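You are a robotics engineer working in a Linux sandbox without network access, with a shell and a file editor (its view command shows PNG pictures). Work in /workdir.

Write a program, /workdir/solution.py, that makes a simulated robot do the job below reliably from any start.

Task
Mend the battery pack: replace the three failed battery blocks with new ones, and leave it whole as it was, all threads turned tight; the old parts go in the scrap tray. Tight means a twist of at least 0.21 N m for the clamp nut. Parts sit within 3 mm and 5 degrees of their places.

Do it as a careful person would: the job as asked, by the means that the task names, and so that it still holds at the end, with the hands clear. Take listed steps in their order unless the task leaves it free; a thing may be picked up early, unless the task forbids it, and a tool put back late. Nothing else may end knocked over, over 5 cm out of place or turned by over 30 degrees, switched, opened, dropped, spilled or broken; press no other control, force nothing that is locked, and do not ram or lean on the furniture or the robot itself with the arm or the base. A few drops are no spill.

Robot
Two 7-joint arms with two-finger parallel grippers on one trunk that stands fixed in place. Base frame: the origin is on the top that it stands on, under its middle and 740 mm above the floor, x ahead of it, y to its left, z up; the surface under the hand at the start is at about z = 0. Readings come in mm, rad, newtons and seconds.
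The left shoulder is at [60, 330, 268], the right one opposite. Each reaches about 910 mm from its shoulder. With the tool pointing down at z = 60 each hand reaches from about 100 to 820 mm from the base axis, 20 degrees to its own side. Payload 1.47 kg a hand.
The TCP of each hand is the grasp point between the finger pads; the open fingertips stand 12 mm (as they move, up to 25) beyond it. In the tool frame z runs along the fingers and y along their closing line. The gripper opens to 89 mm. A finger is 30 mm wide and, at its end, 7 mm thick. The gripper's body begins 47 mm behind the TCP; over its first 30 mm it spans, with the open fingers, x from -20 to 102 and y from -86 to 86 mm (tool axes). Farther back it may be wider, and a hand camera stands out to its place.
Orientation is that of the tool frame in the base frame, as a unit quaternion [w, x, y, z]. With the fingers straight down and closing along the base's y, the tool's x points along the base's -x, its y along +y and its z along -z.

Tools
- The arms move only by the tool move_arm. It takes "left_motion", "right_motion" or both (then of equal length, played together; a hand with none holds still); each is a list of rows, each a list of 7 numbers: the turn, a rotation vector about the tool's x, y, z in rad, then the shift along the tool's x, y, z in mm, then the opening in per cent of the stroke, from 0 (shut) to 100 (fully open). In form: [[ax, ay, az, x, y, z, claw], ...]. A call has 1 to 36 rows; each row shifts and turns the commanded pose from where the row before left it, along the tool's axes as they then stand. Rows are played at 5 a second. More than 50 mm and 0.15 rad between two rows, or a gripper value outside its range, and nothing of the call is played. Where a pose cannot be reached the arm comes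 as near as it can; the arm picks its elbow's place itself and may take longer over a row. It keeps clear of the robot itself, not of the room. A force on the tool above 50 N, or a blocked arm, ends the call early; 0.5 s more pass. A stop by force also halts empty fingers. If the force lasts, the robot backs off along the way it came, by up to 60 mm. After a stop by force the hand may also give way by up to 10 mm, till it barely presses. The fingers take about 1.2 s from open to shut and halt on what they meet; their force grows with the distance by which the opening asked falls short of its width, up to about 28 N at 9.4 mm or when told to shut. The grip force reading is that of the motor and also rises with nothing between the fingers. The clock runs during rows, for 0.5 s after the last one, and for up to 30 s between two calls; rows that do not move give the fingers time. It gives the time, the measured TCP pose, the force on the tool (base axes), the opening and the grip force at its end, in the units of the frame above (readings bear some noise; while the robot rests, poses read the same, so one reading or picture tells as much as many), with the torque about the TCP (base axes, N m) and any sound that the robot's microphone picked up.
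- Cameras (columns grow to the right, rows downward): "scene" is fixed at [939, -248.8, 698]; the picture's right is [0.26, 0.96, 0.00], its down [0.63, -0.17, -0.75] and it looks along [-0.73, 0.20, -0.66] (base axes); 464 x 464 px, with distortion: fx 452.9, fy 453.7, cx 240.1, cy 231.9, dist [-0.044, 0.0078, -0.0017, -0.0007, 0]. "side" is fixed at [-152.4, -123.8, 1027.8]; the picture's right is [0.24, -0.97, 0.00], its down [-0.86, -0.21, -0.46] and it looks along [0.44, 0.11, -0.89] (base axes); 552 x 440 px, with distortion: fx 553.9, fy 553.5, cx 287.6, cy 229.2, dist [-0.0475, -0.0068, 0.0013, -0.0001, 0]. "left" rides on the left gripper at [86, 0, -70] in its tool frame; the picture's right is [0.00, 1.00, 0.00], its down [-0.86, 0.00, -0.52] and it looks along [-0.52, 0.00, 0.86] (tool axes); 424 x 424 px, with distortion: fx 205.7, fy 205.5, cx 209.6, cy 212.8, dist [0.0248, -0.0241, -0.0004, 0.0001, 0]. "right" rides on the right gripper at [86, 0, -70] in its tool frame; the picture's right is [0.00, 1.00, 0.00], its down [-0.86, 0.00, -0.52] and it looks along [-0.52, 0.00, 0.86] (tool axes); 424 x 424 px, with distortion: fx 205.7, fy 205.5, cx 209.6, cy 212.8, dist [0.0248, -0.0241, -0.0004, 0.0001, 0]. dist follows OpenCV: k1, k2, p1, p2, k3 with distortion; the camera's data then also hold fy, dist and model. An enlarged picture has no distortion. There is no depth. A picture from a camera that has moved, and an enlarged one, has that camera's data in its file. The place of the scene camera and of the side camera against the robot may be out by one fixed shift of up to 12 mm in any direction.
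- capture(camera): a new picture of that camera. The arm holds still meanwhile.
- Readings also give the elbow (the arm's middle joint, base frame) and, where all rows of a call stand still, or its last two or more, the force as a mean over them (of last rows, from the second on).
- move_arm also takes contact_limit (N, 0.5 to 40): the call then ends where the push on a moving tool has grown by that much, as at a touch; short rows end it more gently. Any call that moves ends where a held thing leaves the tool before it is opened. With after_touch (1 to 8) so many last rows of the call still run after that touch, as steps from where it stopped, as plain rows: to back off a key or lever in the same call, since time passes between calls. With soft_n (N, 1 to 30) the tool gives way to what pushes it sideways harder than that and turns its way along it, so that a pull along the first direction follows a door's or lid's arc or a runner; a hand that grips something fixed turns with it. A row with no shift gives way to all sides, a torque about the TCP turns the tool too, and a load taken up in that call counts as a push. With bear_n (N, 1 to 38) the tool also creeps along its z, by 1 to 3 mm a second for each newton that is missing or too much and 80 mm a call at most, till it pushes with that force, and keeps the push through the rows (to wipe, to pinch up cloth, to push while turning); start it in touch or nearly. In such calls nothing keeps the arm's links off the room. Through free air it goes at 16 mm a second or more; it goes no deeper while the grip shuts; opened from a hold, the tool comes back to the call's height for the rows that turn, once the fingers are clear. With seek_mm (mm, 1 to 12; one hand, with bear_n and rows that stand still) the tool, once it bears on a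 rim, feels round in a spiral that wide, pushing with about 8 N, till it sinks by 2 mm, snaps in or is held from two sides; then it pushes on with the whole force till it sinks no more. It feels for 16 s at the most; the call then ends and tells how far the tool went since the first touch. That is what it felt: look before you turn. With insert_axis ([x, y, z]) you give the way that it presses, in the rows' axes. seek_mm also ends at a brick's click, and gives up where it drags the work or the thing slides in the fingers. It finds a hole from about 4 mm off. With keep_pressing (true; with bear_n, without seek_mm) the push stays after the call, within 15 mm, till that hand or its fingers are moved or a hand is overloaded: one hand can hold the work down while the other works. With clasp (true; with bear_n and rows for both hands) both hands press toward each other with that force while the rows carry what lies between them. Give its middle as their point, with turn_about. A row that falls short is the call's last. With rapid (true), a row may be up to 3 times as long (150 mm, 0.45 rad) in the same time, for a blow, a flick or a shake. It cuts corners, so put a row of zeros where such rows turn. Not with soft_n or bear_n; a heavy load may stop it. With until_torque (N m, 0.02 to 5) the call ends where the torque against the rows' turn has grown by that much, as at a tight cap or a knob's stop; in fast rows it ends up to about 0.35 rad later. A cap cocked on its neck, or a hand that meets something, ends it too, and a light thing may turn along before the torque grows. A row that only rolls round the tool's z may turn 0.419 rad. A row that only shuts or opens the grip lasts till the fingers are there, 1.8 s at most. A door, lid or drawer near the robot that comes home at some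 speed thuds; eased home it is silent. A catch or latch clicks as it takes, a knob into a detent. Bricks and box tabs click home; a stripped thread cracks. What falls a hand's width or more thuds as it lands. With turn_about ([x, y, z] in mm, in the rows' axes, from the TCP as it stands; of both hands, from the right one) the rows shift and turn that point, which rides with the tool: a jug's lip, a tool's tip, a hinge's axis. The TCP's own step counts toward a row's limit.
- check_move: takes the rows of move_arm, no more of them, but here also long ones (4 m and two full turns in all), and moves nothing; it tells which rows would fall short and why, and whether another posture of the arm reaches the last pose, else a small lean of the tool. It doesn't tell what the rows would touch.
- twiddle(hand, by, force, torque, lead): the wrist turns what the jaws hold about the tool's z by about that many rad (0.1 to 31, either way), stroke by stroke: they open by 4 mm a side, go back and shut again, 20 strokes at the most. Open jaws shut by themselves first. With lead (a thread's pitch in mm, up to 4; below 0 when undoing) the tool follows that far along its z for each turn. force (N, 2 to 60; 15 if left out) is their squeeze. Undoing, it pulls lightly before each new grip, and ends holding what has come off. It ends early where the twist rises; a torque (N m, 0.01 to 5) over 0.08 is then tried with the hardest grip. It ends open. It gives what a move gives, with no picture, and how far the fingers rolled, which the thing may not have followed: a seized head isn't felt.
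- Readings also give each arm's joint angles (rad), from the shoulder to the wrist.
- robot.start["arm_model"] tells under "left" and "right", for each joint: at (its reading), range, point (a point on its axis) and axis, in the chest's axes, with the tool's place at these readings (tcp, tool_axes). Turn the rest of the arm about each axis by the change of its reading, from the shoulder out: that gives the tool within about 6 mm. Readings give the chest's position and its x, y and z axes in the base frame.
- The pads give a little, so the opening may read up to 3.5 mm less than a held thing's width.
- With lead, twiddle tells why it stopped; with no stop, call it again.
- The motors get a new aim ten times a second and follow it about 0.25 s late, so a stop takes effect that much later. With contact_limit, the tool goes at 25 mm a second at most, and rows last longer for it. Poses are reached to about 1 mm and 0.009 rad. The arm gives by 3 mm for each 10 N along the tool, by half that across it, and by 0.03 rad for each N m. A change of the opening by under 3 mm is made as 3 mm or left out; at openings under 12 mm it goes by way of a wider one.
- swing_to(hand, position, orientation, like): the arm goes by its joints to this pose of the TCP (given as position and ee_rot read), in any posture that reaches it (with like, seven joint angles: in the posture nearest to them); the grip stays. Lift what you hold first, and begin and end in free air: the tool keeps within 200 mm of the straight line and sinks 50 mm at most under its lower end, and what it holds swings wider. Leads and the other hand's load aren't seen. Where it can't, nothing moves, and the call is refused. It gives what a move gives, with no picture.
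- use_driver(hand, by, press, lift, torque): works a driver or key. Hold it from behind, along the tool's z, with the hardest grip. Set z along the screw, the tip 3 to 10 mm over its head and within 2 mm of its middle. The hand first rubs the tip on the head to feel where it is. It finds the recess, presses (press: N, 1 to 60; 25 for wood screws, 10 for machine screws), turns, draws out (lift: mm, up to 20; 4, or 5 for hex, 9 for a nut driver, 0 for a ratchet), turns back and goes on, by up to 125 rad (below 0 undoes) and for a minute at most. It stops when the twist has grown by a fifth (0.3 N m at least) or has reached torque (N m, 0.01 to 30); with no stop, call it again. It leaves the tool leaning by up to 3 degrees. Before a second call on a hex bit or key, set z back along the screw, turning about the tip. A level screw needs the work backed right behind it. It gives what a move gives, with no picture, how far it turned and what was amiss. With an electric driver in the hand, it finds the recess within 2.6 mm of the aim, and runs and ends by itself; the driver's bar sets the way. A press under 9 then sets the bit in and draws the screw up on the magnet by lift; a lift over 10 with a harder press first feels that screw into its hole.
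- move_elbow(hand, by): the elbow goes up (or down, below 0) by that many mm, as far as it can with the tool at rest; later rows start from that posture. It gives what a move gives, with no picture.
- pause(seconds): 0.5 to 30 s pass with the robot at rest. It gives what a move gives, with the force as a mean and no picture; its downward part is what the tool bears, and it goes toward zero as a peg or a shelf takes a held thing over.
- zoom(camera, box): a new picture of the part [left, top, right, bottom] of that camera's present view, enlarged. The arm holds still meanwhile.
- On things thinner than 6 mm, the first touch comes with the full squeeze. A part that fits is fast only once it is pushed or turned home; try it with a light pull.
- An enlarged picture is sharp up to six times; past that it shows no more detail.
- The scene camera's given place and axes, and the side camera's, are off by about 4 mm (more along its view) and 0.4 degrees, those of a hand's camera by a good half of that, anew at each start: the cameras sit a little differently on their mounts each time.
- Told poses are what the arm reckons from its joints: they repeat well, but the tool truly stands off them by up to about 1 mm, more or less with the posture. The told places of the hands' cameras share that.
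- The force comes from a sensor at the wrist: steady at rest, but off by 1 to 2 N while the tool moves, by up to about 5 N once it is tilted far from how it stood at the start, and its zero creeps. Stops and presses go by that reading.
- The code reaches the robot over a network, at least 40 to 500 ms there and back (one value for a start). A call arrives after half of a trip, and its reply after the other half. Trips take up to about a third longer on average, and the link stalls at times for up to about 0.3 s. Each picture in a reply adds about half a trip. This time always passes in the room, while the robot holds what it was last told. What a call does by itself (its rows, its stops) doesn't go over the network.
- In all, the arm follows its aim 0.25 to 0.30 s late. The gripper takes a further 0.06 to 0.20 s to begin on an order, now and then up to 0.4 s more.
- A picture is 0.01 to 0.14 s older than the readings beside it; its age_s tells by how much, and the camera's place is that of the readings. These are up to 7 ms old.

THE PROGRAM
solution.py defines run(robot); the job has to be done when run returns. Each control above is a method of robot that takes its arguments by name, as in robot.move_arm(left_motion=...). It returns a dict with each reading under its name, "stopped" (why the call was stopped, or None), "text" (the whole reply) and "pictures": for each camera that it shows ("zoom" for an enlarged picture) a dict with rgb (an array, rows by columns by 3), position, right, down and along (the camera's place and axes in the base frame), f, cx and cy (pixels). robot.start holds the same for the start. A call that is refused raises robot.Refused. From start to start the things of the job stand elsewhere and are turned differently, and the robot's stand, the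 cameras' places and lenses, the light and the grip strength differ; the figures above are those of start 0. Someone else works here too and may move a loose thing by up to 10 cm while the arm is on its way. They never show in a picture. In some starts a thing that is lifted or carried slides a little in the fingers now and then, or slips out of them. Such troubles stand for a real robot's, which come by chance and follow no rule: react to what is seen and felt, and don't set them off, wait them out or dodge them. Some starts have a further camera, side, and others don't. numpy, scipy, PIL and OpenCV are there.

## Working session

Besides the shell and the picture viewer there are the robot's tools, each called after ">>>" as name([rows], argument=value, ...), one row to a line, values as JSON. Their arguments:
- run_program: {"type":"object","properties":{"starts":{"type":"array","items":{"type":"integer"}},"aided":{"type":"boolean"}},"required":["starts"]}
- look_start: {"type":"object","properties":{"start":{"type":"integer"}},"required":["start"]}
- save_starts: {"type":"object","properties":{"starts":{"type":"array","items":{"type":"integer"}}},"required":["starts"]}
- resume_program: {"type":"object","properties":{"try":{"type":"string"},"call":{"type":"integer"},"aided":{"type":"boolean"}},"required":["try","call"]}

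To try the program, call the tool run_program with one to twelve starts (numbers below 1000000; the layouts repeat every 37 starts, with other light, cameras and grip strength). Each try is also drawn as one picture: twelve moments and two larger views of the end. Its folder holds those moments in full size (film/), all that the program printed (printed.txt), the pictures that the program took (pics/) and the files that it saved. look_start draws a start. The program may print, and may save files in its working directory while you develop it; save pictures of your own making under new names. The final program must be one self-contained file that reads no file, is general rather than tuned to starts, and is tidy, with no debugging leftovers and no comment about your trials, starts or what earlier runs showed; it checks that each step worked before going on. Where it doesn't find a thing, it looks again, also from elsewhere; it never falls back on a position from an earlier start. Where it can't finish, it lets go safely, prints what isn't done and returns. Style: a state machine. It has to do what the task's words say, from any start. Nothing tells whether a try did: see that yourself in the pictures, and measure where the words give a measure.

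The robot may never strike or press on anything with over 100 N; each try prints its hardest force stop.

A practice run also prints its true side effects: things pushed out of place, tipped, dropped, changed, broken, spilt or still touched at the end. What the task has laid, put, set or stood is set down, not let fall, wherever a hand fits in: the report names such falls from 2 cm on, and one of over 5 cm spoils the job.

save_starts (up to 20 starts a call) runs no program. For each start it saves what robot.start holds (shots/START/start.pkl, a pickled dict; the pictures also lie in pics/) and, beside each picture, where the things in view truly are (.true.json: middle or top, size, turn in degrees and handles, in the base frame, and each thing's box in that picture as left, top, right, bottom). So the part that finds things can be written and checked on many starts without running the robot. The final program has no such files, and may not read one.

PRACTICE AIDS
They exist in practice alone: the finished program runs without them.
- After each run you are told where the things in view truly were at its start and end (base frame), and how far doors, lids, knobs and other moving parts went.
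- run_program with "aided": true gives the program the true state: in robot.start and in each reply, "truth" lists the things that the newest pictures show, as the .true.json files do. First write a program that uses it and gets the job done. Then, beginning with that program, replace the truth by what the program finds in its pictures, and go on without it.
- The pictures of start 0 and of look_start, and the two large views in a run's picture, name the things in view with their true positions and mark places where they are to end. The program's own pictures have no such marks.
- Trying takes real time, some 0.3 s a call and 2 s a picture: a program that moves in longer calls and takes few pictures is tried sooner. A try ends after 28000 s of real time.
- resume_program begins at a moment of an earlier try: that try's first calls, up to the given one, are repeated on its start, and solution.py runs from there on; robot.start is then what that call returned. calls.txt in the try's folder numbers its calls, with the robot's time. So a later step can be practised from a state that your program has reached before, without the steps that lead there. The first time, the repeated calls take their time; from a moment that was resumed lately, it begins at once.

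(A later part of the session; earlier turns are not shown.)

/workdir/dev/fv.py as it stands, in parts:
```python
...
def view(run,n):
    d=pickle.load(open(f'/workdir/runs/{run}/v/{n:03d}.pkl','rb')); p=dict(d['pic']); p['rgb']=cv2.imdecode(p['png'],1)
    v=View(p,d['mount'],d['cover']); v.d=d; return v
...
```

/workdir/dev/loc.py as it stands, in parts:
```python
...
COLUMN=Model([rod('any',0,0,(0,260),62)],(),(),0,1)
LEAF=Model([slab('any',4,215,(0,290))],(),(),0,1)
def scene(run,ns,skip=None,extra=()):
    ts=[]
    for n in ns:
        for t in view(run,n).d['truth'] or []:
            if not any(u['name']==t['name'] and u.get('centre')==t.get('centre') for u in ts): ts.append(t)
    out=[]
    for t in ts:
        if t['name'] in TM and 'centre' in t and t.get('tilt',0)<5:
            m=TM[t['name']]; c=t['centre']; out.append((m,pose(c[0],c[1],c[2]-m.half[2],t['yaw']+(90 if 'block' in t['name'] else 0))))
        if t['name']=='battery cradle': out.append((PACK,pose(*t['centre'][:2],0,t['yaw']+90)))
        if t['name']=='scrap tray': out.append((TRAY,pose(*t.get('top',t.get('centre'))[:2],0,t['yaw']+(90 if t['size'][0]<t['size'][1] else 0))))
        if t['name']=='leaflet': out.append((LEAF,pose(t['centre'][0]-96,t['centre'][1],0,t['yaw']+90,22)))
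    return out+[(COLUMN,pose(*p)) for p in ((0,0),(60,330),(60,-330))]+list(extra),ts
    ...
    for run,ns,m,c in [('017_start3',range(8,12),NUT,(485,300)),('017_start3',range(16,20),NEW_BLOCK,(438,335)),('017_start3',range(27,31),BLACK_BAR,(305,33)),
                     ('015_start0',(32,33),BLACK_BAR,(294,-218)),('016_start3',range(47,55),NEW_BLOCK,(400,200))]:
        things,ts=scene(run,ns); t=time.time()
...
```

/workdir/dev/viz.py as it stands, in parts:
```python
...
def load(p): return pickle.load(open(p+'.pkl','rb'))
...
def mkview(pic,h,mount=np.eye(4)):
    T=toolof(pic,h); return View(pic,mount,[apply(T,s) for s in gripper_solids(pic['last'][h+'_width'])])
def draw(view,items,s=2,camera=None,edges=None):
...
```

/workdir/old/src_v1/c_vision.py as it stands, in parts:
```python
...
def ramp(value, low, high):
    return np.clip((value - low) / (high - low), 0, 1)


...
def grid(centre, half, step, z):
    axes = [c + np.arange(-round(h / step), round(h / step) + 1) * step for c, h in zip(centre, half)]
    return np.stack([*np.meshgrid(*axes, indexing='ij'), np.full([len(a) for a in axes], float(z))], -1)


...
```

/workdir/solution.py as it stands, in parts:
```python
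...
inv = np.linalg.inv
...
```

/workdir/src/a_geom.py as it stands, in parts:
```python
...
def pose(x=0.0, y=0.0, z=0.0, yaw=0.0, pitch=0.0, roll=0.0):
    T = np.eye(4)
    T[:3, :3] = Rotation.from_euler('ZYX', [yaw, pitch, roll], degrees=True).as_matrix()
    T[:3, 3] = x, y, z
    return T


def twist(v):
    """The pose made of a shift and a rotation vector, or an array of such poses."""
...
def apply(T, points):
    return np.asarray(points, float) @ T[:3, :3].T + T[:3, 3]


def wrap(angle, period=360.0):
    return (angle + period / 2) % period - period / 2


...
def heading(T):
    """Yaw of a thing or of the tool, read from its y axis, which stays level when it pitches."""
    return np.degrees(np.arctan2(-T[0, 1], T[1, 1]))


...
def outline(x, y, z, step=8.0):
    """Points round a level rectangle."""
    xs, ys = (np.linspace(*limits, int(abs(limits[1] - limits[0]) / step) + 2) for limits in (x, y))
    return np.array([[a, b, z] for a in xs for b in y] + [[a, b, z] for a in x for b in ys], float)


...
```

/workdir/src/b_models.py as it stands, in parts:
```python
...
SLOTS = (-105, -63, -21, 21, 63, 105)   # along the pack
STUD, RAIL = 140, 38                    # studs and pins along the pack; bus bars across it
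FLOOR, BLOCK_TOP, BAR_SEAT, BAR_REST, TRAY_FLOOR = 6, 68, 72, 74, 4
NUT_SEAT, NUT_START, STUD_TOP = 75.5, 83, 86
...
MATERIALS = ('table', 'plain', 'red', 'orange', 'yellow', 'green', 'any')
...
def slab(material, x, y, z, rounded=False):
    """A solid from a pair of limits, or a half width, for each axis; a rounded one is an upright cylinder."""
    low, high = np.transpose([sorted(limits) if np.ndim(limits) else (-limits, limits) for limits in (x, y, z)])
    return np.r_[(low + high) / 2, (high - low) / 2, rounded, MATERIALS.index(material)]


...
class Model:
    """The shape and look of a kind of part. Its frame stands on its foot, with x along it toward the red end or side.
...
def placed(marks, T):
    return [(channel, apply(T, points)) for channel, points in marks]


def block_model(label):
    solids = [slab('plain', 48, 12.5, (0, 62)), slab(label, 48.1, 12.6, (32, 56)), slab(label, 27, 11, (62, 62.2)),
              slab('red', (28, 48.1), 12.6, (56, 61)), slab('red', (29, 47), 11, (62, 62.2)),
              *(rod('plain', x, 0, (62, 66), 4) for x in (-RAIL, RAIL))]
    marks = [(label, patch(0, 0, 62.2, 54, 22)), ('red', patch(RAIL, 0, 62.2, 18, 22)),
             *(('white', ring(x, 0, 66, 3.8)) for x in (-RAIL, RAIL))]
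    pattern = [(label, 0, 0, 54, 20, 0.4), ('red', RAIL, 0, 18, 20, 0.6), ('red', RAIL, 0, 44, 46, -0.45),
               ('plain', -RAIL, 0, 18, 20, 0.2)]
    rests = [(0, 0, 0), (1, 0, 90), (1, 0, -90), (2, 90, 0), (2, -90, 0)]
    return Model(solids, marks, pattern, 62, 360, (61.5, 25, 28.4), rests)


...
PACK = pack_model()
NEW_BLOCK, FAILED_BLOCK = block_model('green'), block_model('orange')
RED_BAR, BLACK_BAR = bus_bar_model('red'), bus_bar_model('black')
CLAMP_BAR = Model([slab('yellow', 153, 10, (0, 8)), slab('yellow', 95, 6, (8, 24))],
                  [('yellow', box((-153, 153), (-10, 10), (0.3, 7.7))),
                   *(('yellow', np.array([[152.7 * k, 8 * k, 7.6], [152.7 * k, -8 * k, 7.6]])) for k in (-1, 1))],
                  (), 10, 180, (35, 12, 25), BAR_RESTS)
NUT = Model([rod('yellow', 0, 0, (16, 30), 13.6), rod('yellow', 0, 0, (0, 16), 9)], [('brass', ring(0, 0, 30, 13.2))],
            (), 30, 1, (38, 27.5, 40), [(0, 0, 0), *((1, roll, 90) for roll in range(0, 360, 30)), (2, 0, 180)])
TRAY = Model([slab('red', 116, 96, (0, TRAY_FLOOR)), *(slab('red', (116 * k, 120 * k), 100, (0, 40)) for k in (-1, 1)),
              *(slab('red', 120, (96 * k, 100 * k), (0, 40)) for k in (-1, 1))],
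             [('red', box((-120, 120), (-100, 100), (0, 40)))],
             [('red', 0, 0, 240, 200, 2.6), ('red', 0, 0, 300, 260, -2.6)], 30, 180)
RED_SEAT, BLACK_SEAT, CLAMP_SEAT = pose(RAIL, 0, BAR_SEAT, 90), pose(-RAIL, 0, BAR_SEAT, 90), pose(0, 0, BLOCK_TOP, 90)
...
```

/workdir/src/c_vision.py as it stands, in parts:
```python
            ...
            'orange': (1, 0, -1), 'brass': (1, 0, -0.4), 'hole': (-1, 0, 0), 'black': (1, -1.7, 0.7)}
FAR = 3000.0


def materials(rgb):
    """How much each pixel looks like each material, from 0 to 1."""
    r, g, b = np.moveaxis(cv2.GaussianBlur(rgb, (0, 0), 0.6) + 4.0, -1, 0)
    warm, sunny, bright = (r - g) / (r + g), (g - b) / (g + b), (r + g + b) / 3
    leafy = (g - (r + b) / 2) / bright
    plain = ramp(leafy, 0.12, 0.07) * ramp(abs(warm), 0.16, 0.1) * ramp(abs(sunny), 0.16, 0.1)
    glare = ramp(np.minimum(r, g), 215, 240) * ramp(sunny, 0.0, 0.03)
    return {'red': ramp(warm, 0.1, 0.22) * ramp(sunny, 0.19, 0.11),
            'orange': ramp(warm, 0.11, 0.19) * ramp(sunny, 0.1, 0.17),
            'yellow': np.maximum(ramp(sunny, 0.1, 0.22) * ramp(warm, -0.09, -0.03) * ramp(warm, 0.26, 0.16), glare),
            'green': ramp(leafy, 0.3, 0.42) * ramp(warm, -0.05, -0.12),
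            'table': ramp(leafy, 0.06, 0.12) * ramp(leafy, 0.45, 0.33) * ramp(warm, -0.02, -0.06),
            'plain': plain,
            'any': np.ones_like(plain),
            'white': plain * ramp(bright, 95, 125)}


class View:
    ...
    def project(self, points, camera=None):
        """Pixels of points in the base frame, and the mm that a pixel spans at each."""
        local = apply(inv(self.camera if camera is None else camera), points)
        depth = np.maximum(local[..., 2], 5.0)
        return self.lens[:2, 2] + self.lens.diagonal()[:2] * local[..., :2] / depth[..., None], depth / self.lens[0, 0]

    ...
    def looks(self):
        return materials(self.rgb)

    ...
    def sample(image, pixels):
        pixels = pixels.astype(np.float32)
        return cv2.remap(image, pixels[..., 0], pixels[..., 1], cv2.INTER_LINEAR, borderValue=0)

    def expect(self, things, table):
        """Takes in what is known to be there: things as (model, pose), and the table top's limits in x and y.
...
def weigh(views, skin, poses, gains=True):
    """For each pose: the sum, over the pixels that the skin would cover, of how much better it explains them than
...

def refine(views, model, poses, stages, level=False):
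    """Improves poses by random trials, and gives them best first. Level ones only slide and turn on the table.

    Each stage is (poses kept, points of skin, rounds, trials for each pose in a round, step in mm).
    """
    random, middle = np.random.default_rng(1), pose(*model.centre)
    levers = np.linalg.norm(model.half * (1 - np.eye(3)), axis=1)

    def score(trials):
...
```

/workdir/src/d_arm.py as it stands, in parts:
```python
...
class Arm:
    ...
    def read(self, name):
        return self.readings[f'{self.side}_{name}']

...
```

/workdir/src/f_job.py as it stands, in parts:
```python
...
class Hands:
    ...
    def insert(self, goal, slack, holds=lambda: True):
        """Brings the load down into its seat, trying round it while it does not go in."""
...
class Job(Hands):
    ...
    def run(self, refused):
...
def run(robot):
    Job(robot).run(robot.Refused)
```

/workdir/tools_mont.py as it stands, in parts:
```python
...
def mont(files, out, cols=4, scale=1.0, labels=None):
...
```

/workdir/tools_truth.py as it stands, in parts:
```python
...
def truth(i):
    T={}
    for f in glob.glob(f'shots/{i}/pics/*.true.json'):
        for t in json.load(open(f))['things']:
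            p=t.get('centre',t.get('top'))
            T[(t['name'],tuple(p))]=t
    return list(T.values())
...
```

View /workdir/tmp/m.png

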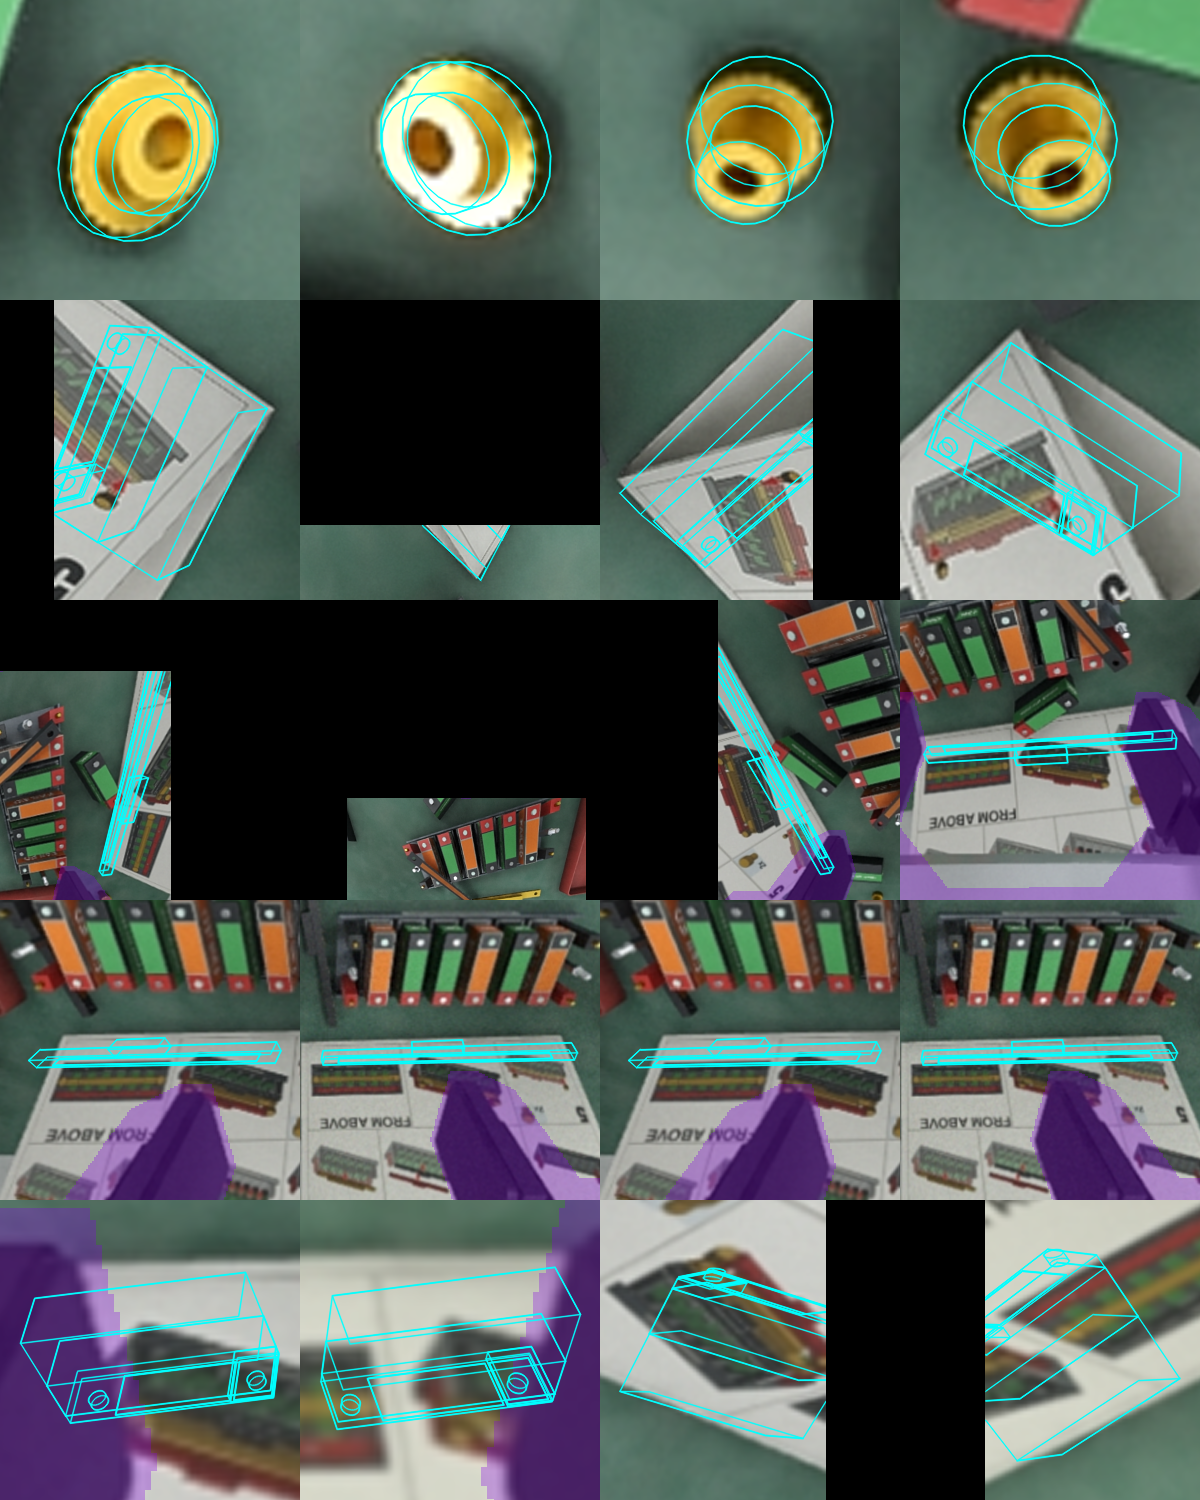

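```bash
cd /workdir && python - <<'E'
s=open('dev/loc.py').read()
s=s.replace("    out=[]\n","    out=[]\n    import json; ts+=[t for t in json.load(open(glob.glob(f'/workdir/shots/{int(run.split(\"start\")[1])%37}/pics/*scene.true.json')[0]))['things'] if t['name']=='leaflet']\n")
s=s.replace("LEAF=Model([slab('any',4,215,(0,290))],(),(),0,1)","LEAF=Model([slab('any',95,220,(-80,290))],(),(),0,1)").replace("t['yaw']+90,22)))","t['yaw']+90,22)@pose(90)))")
open('dev/loc.py','w').write(s)
s=open('src/c_vision.py').read()
s=s.replace("            'plain': plain,\n","            'plain': plain * ramp(bright, 165, 125),\n")
open('src/c_vision.py','w').write(s)
E
time python dev/loc.py
```

```text
017_start3 0.1s 0.1s [503.01 403.04  16.72] tilt 177 gain 0.87 match 0.89 [([504.0, 404.0, 15.0], 180)]
017_start3 0.1s 0.2s [505.13 293.93  16.94] tilt 88 gain 0.63 match 0.78 [([506.0, 294.0, 13.0], 90), ([504.0, 404.0, 15.0], 180)]
017_start3 0.2s 0.2s [278.76  41.52  46.66] tilt 160 gain 0.42 match 0.76 [([506.0, 294.0, 13.0], 90), ([281.0, 43.0, 48.0], 157), ([504.0, 404.0, 15.0], 180)]
015_start0 0.0s 0.1s [ 276.42 -193.35   14.15] tilt 3 gain 0.62 match 0.76 [([284.0, -198.0, 8.0], 90)]
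016_start3 0.3s 0.2s [590.92   0.89  36.88] tilt 106 gain 0.18 match 0.30 [([335.0, 409.0, 13.0], 90)]
real	0m3.043s
user	0m3.313s
sys	0m0.715s
```

View /workdir/tmp/m.png

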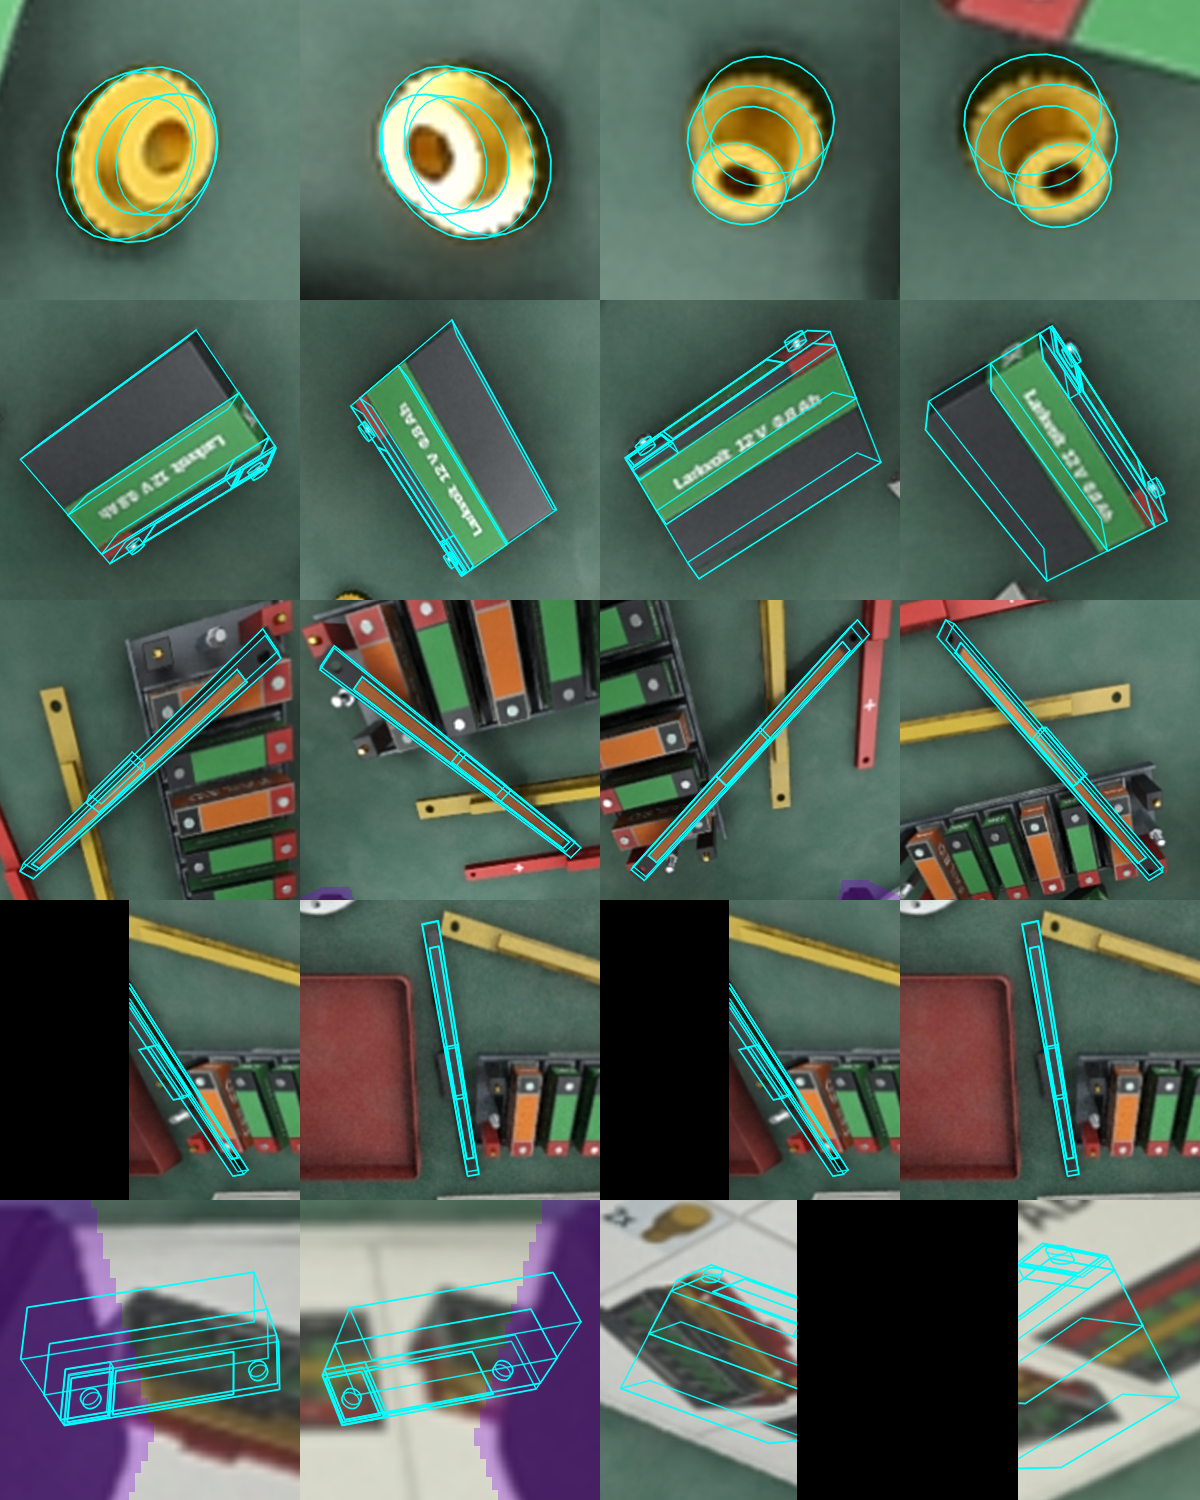

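```bash
cd /workdir && cat > /tmp/a.py <<'E'
import sys; sys.path.insert(0,'/workdir/dev')
from loc import *
COL=np.array([[90,110,60],[128,128,128],[0,0,255],[0,128,255],[0,230,230],[0,255,0]],np.float32)
ims=[]; TABLE=((-100,-590),(640,590))
for run,ns,n in [('017_start3',range(16,20),17),('017_start3',range(27,31),27),('016_start3',range(47,55),49),('015_start0',(32,33),33)]:
    things,ts=scene(run,ns); v=view(run,n).expect(things,TABLE)
    ims+=[draw(v,[],1), sum(v.looks[n][...,None]*c for n,c in zip(MATERIALS,COL)).clip(0,255).astype(np.uint8), cv2.cvtColor(np.uint8(128+127*v.gains[1]*(v.clear>0)),cv2.COLOR_GRAY2BGR)]
    print([t for t in ts if t['name']=='leaflet'])
mont(ims,'/workdir/tmp/m.png',3,1)
E
python /tmp/a.py
```

```text
[]
[]
[]
[{'name': 'leaflet', 'centre': [556.0, -5.0, 133.0], 'size': [420.0, 193.0, 265.0], 'yaw': -88.0, 'tilt': 0, 'foot_top_z': [0.0, 265.0], 'box': [185, 257, 483, 458]}]
```

View /workdir/tmp/m.png

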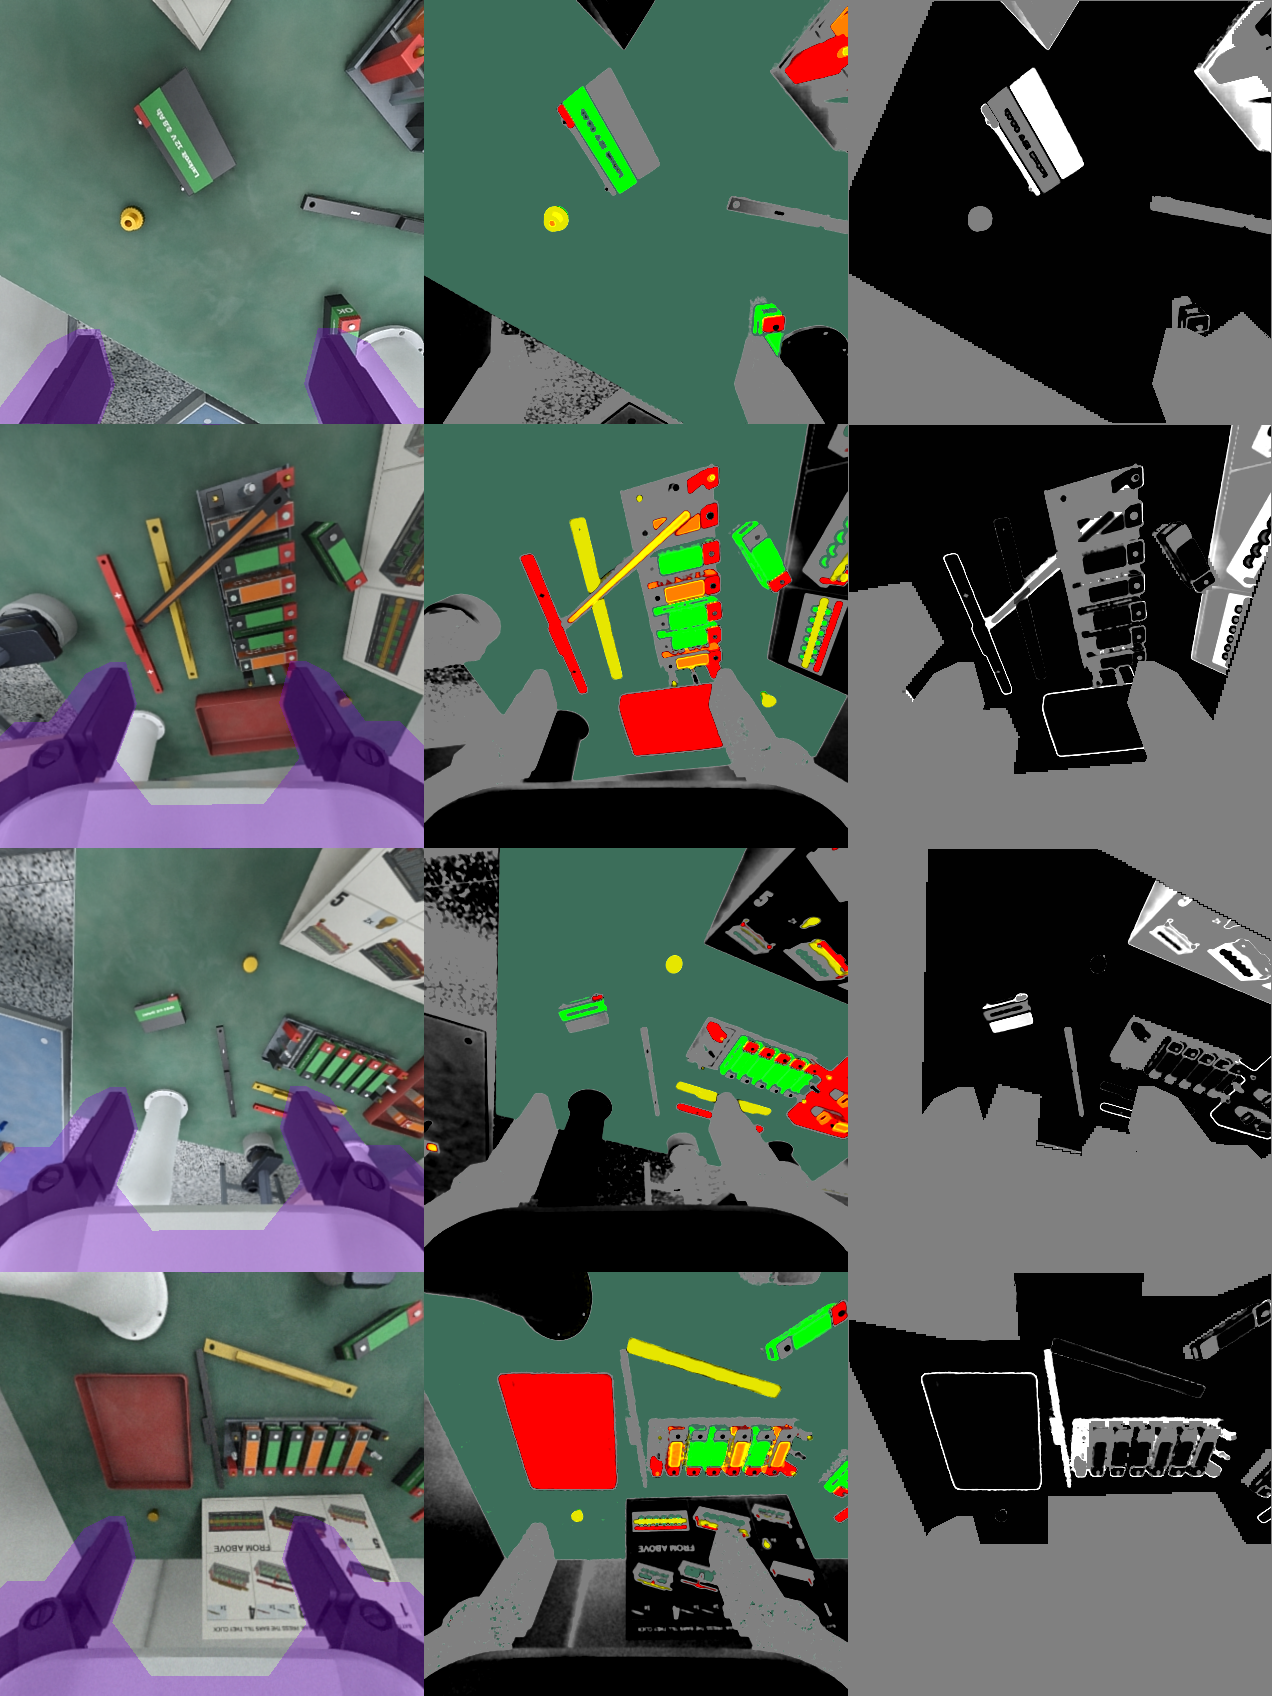

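```bash
cd /workdir && python - <<'E'
s=open('src/c_vision.py').read()
a=s.index('def refine(')
s=s[:a]+'''def refine(views, model, poses, stages, level):
    """Improves poses by random trials, and gives them best first. Level ones only slide and turn on the table.

    Each stage is (poses kept, points of skin, rounds, step in mm).
    """
    random, middle, brood = np.random.default_rng(1), pose(*model.centre), 8
    scale = np.r_[1, 1, 1, 80 / np.linalg.norm(model.half * (1 - np.eye(3)), axis=1)] * (LEVEL if level else 1)

    def score(trials):
        lowest = (trials[:, 2, :3] @ skin[:, :3].T).min(1) + trials[:, 2, 3]
        gain, area = weigh(views, skin, trials)
        return gain + 0.03 * area * np.minimum(lowest + 1, 0)

    for keep, count, rounds, step in stages:
        skin = model.skin[:count]
        scores = score(poses)
        best = np.argsort(-scores)[:keep]
        poses, scores = poses[best], scores[best]
        for _ in range(rounds):
            shape = len(poses), brood, 6
            moves = twist(step * scale * random.normal(size=shape) * random.choice((0, 0, 0.4, 1), shape))
            trials = poses[:, None] @ middle @ moves @ inv(middle)
            tried = score(trials.reshape(-1, 4, 4)).reshape(-1, brood)
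            better = tried.max(1) > scores
            poses[better], scores[better] = trials[better, tried.argmax(1)[better]], tried.max(1)[better]
    return poses[np.argsort(-scores)]


def locate(views, model, places, level=False):
    """The pose in which a model, near some of the places, best explains what the known scene leaves unexplained."""
    random = np.random.default_rng(2)
    votes, voters = np.zeros(len(places)), np.full(len(places), 0.7)
    for view in views:
        pixels, size = view.project(places)
        at = tuple(pixels.round().astype(int).clip(0, np.array(view.clear.shape[::-1]) - 1).T[::-1])
        seen = size * view.lens[0, 0] < view.clear[at]
        votes += seen * view.gains[np.unique(model.skin[:, 6]).astype(int)].max(0)[at]
        voters += seen
    likely = np.maximum(votes / voters, 0) ** 3 + 1e-9
    start, end = places[random.choice(len(places), (2, 6000), p=likely / likely.sum())]
    along = end - start + random.normal(size=start.shape)
    close = np.linalg.norm(along, axis=1, keepdims=True) < 2 * model.half.max()
    angles = np.c_[np.arctan2(along[:, 1], along[:, 0]), np.arctan2(-along[:, 2], np.hypot(along[:, 0], along[:, 1])),
                   random.integers(4, size=len(along)) * np.pi / 2]
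    seeds = np.c_[start + close * along / 2, angles[:, ::-1] * (LEVEL[3:] if level else 1)]
    if level:
        seeds[:, 2], angles = model.centre[2], angles * (1, 0, 0)
    seeds[:, 3:] = Rotation.from_euler('ZYX', angles).as_rotvec(degrees=True)
    poses = refine(views, model, twist(seeds) @ pose(*-model.centre), ((200, 120, 6, 14), (30, 300, 12, 6)), level)
    flips = Rotation.create_group('C4' if level else 'O').as_rotvec(degrees=True)
    flips = pose(*model.centre) @ twist(np.c_[0 * flips, flips]) @ pose(*-model.centre)
    for count, stages in ((3, ((40, 600, 10, 4), (6, 1500, 12, 2))), (1, ((8, 3000, 10, 2), (2, 6000, 12, 0.8)))):
        poses = refine(views, model, (poses[:count, None] @ flips).reshape(-1, 4, 4), stages, level)
    return poses[0]


def likeness(views, model, T):
    """How well the pixels that a model would cover at a pose match it, and how much better than the known scene."""
    (match, area), (gain, _) = (weigh(views, model.skin, T[None], gains) for gains in (False, True))
    return (match / area)[0], (gain / area)[0]
'''
s=s.replace("seeds = np.c_[start + close * along / 2, angles[:, ::-1] * (LEVEL[3:] if level else 1)]","seeds = np.c_[start + close * along / 2, angles]")
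s=s.replace("FAR = 3000.0\n","FAR = 3000.0\nLEVEL = np.array([1, 1, 0, 0, 0, 1])     # the freedoms of a thing that stands on the table\n")
open('src/c_vision.py','w').write(s)
m=open('src/b_models.py').read()
m=m.replace('''def block_model(label):''','''def joined(things):
    """One model of things, given as (model, pose), that stand square to each other."""
    solids = [np.c_[apply(T, model.solids[:, :3]), model.solids[:, 3:6] @ abs(T[:3, :3]).T, model.solids[:, 6:]]
              for model, T in things]
    return Model(np.vstack(solids), [mark for model, T in things for mark in placed(model.marks, T)], (), 0, 360)


def block_model(label):''')
open('src/b_models.py','w').write(m)
s=open('dev/loc.py').read()
s=s.replace("if t['name']=='leaflet']\n","if t['name']=='leaflet']\n    if run.endswith('t3'): ts.append(dict(name='leaflet',centre=[640,-5,133],yaw=-90))\n").replace("(400,200))]","(400,300))]")
open('dev/loc.py','w').write(s)
E
time python dev/loc.py
cat > dev/t5.py <<'E'
import sys; sys.path.insert(0,'/workdir/dev')
from loc import *
import json
WHOLE=joined([(PACK,np.eye(4)),(RED_BAR,RED_SEAT),(BLACK_BAR,BLACK_SEAT),(CLAMP_BAR,CLAMP_SEAT),*((NUT,pose(0,y,NUT_SEAT)) for y in (-STUD,STUD)),*((NEW_BLOCK,pose(0,y,FLOOR)) for y in SLOTS)])
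TABLE=((0,-590),(640,590))
for d in sorted(glob.glob('runs/008_start*')):
    s=int(d.split('start')[1]); tr=pickle.load(open(d+'/truth.pkl','rb'))
    ts=[t for f in glob.glob(f'shots/{s}/pics/*.true.json') for t in json.load(open(f))['things']]
    views=[mkview(load(d+'/ovL0'),'left'),mkview(load(d+'/ovR0'),'right')]
    things=[(COLUMN,pose(*p)) for p in ((0,0),(60,330),(60,-330))]; out=[]; t0=time.time()
    pl=np.concatenate([grid((340,0),(320,600),8,z).reshape(-1,3) for z in (20,50)])
    for m,n in ((WHOLE,'clamp bar'),(TRAY,'scrap tray'),*[(NEW_BLOCK,'battery block')]*4):
        for v in views: v.expect(things,TABLE)
        T=locate(views,m,pl,True); lk=likeness(views,m,T); things.append((m,T))
        c=[t for t in ts if t['name']==n]; t=min(c,key=lambda t:np.linalg.norm(np.array(t.get('centre',t.get('top'))[:2])-T[:2,3]))
        e=np.linalg.norm(np.array(t.get('centre',t.get('top'))[:2])-T[:2,3]); dy=wrap(heading(T)-t['yaw']-90,360 if m is NEW_BLOCK else 90) if m is not WHOLE else heading(T)
        out.append(f'{e:4.0f}/{dy:4.0f} {lk[0]:.2f} {lk[1]:.2f}')
    print(f'{s:2d} {time.time()-t0:.1f}s',' | '.join(out))
E
python dev/t5.py
```

```text
017_start3 0.1s 0.3s [503.05 402.91  16.88] tilt 178 gain 0.86 match 0.89 [([504.0, 404.0, 15.0], 180)]
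017_start3 0.1s 0.3s [507.21 292.51  12.52] tilt 90 gain 0.65 match 0.79 [([506.0, 294.0, 13.0], 90), ([504.0, 404.0, 15.0], 180)]
017_start3 0.2s 0.3s [278.8   41.59  47.78] tilt 158 gain 0.43 match 0.77 [([506.0, 294.0, 13.0], 90), ([281.0, 43.0, 48.0], 157), ([504.0, 404.0, 15.0], 180)]
015_start0 0.0s 0.2s [ 280.58 -198.79   10.06] tilt 75 gain 0.66 match 0.78 [([284.0, -198.0, 8.0], 90)]
016_start3 0.2s 0.6s [335.43 406.75  13.44] tilt 89 gain 0.33 match 0.65 [([335.0, 409.0, 13.0], 90)]
 0 1.3s    3/  -0 0.52 0.44 |    3/  -0 0.98 0.98 |    7/   1 0.52 0.17 |    4/   0 0.71 0.55 |  202/  92 0.26 0.20 |  213/  90 0.28 0.13
10 1.2s    3/   0 0.56 0.48 |    2/   1 0.95 0.95 |  347/ -63 0.50 0.46 |    3/  -1 0.71 0.53 |  339/ 110 0.53 0.47 |    0/   0 0.53 0.20
12 1.2s    2/  -1 0.49 0.41 |    4/  -0 0.96 0.96 |    5/  -2 0.51 0.22 |    2/   1 0.77 0.68 |  125/  86 0.24 0.20 |    5/   1 0.61 0.41
13 1.2s    1/   1 0.53 0.46 |    2/   0 0.97 0.97 |  385/  75 0.48 0.44 |    2/   1 0.60 0.31 |    3/   3 0.57 0.34 |  199/   6 0.18 0.18
16 1.2s    1/  -0 0.56 0.48 |    1/  -0 0.96 0.96 |    2/   2 0.60 0.33 |  589/   1 0.95 0.83 |    0/   0 0.56 0.29 |  563/  -1 0.94 0.82
18 1.2s    2/   0 0.54 0.48 |    3/   1 0.96 0.95 |  328/ 153 0.47 0.47 |    4/  -2 0.55 0.26 |  311/ 142 0.42 0.42 |  271/ 131 0.47 0.47
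19 1.2s    3/  -1 0.55 0.47 |    3/  -0 0.98 0.98 |    2/   1 0.65 0.37 |    2/   0 0.50 0.21 |  175/-144 0.54 0.41 |  243/  82 0.42 0.28
 2 1.2s    4/   2 0.54 0.47 |    2/   1 0.97 0.97 |  359/ 160 0.62 0.58 |    3/  -1 0.60 0.40 |    3/   3 0.60 0.39 |  332/ 157 0.54 0.49
 3 1.2s    3/   0 0.54 0.45 |    2/  -0 0.97 0.96 |    6/  -0 0.60 0.30 |    7/   3 0.52 0.23 |    9/   6 0.57 0.30 |  190/ 144 0.42 0.29
 5 1.2s    3/  -1 0.54 0.46 |    2/  -0 0.99 0.99 |    4/   3 0.61 0.33 |  239/ -88 0.30 0.28 |  589/   0 0.99 0.90 |  290/ -95 0.32 0.21
 7 1.2s    2/   1 0.53 0.45 |    3/   0 0.96 0.96 |  584/  -0 0.87 0.81 |  558/   2 0.81 0.73 |    6/   3 0.60 0.36 |  554/   2 0.90 0.79
 8 1.2s    1/   1 0.54 0.46 |    3/   1 0.97 0.97 |    3/   1 0.52 0.21 |  389/ -10 0.60 0.56 |  324/ 178 0.77 0.70 |  127/ -89 0.28 0.26
real	0m4.060s
user	0m5.605s
sys	0m0.754s
```

```bash
cd /workdir && cat > /tmp/a.py <<'E'
import sys; sys.path.insert(0,'/workdir/dev')
from loc import *
import json
COL=np.array([[90,110,60],[128,128,128],[0,0,255],[0,128,255],[0,230,230],[0,255,0]],np.float32)
ims=[]
for d in sorted(glob.glob('runs/008_start*')):
    s=int(d.split('start')[1])
    ts=[t for f in glob.glob(f'shots/{s}/pics/*.true.json') for t in json.load(open(f))['things'] if t['name']=='battery block' and t['centre'][2]<35]
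    v=mkview(load(d+'/ovL0'),'left')
    t=min(ts,key=lambda t:abs(np.linalg.norm(v.project([t['centre']])[0][0]-(212,130))-60)); c=v.project([t['centre']])[0][0].astype(int).clip(32,391)
    cl=sum(v.looks[n][...,None]*c for n,c in zip(MATERIALS,COL)).clip(0,255).astype(np.uint8)
    for im in (np.uint8(255*(v.rgb[:,:,::-1]/255)**0.6),cl): ims.append(cv2.resize(im[c[1]-32:c[1]+32,c[0]-32:c[0]+32],None,fx=3.6,fy=3.6,interpolation=cv2.INTER_NEAREST))
    T=pose(*t['centre'][:2],0,t['yaw']+90); sk=NEW_BLOCK.skin; P=apply(T,sk[:,:3]); N=sk[:,3:6]@T[:3,:3].T; e=v.camera[:3,3]-P; f=(N*e).sum(1)/np.linalg.norm(e,axis=1)>0.3
    col=v.sample(v.rgb,v.project(P)[0][None])[0]
    o=[]
    for m in (f&(sk[:,2]>6)&(sk[:,2]<26),f&(sk[:,2]>36)&(sk[:,2]<52),f&(sk[:,2]>62)&(abs(sk[:,0])<20)&(abs(sk[:,1])<7)): o.append(np.median(col[m],0) if m.any() else None)
    w=v.rgb[c[1]-32:c[1]+32,c[0]-32:c[0]+32].reshape(-1,3); rim=v.sample(v.rgb,v.project(apply(T,outline((-54,54),(-18,18),0,3)))[0][None])[0]
    print(s,*[x.round() if x is not None else x for x in o],'table',np.median(w,0),'shadow',np.percentile(rim,70,axis=0).round())
mont(ims,'/workdir/tmp/m.png',6,1)
E
python /tmp/a.py
```

```text
0 None None [ 70. 139.  82.] table [59.   78.9  68.06] shadow [60. 85. 71.]
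10 [19. 29. 32.] [44. 84. 61.] [ 63. 141.  91.] table [51.91 79.   75.09] shadow [56. 79. 77.]
12 [16. 21. 16.] [68. 92. 65.] [ 68. 132.  68.] table [55.   69.   54.47] shadow [53. 66. 53.]
13 None None [122. 213. 130.] table [ 96.84 122.97 103.88] shadow [101. 124. 105.]
16 None None [ 89. 168. 103.] table [74.   99.18 86.34] shadow [ 87. 102.  89.]
18 [19. 27. 21.] [62. 82. 60.] [ 79. 150.  84.] table [67.9  85.49 71.  ] shadow [67. 91. 68.]
19 None None [ 96. 172. 112.] table [70.   93.61 85.02] shadow [96. 97. 96.]
2 [18. 24. 22.] [ 81. 108.  85.] [ 67. 134.  78.] table [48.06 62.46 54.95] shadow [48. 63. 56.]
3 None None [113. 197. 130.] table [ 85.62 114.22 102.06] shadow [ 91. 118. 103.]
5 None None [ 73. 140.  84.] table [54.   63.81 56.05] shadow [60. 75. 62.]
7 [18. 24. 23.] [ 58. 102.  66.] [ 74. 146.  88.] table [61. 85. 71.] shadow [54. 88. 62.]
8 None None [ 65. 131.  74.] table [53.06 71.03 61.  ] shadow [66. 86. 72.]
```

View /workdir/tmp/m.png

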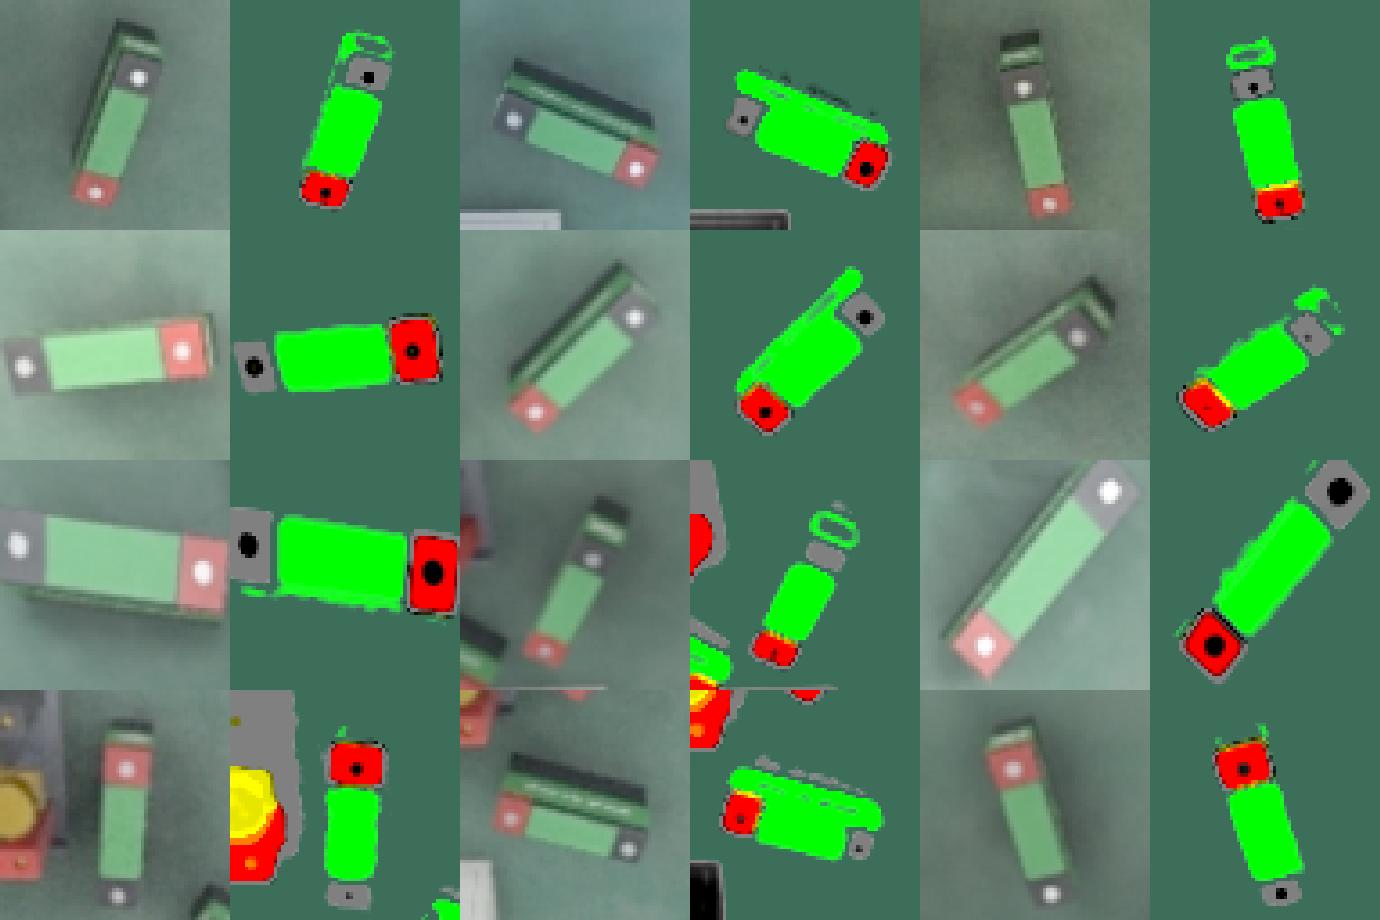

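```bash
cd /workdir && python - <<'E'
s=open('src/c_vision.py').read()
s=s.replace("""    glare = ramp(""","""    table = ramp(leafy, 0.06, 0.12) * ramp(leafy, 0.45, 0.33) * ramp(warm, -0.02, -0.06)
    daylight = np.median(np.r_[bright[(table > 0.5) & (bright > 45)], np.full(2000, 75)])
    shade = ramp(bright / daylight, 0.56, 0.42) * ramp(warm, 0.1, 0.04)    # dark sides take on the table's green
    glare = ramp(""")
s=s.replace("""            'table': ramp(leafy, 0.06, 0.12) * ramp(leafy, 0.45, 0.33) * ramp(warm, -0.02, -0.06),
            'plain': plain * ramp(bright, 165, 125),""","""            'table': table * (1 - shade),
            'plain': np.maximum(plain * ramp(bright, 165, 125), shade),""")
open('src/c_vision.py','w').write(s)
E
python dev/loc.py; python /tmp/a.py >/dev/null; cp tmp/m.png tmp/m1.png; python dev/loc.py > /dev/null
```

```text
017_start3 0.1s 0.4s [503.1  403.12  16.45] tilt 177 gain 0.88 match 0.89 [([504.0, 404.0, 15.0], 180)]
017_start3 0.1s 0.4s [506.84 293.58  13.42] tilt 90 gain 0.66 match 0.79 [([506.0, 294.0, 13.0], 90), ([504.0, 404.0, 15.0], 180)]
017_start3 0.2s 0.4s [279.04  41.73  47.08] tilt 158 gain 0.44 match 0.77 [([506.0, 294.0, 13.0], 90), ([281.0, 43.0, 48.0], 157), ([504.0, 404.0, 15.0], 180)]
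015_start0 0.0s 0.2s [ 280.6  -198.24   10.43] tilt 73 gain 0.68 match 0.80 [([284.0, -198.0, 8.0], 90)]
016_start3 0.3s 0.6s [334.21 407.18  13.09] tilt 92 gain 0.46 match 0.71 [([335.0, 409.0, 13.0], 90)]
```

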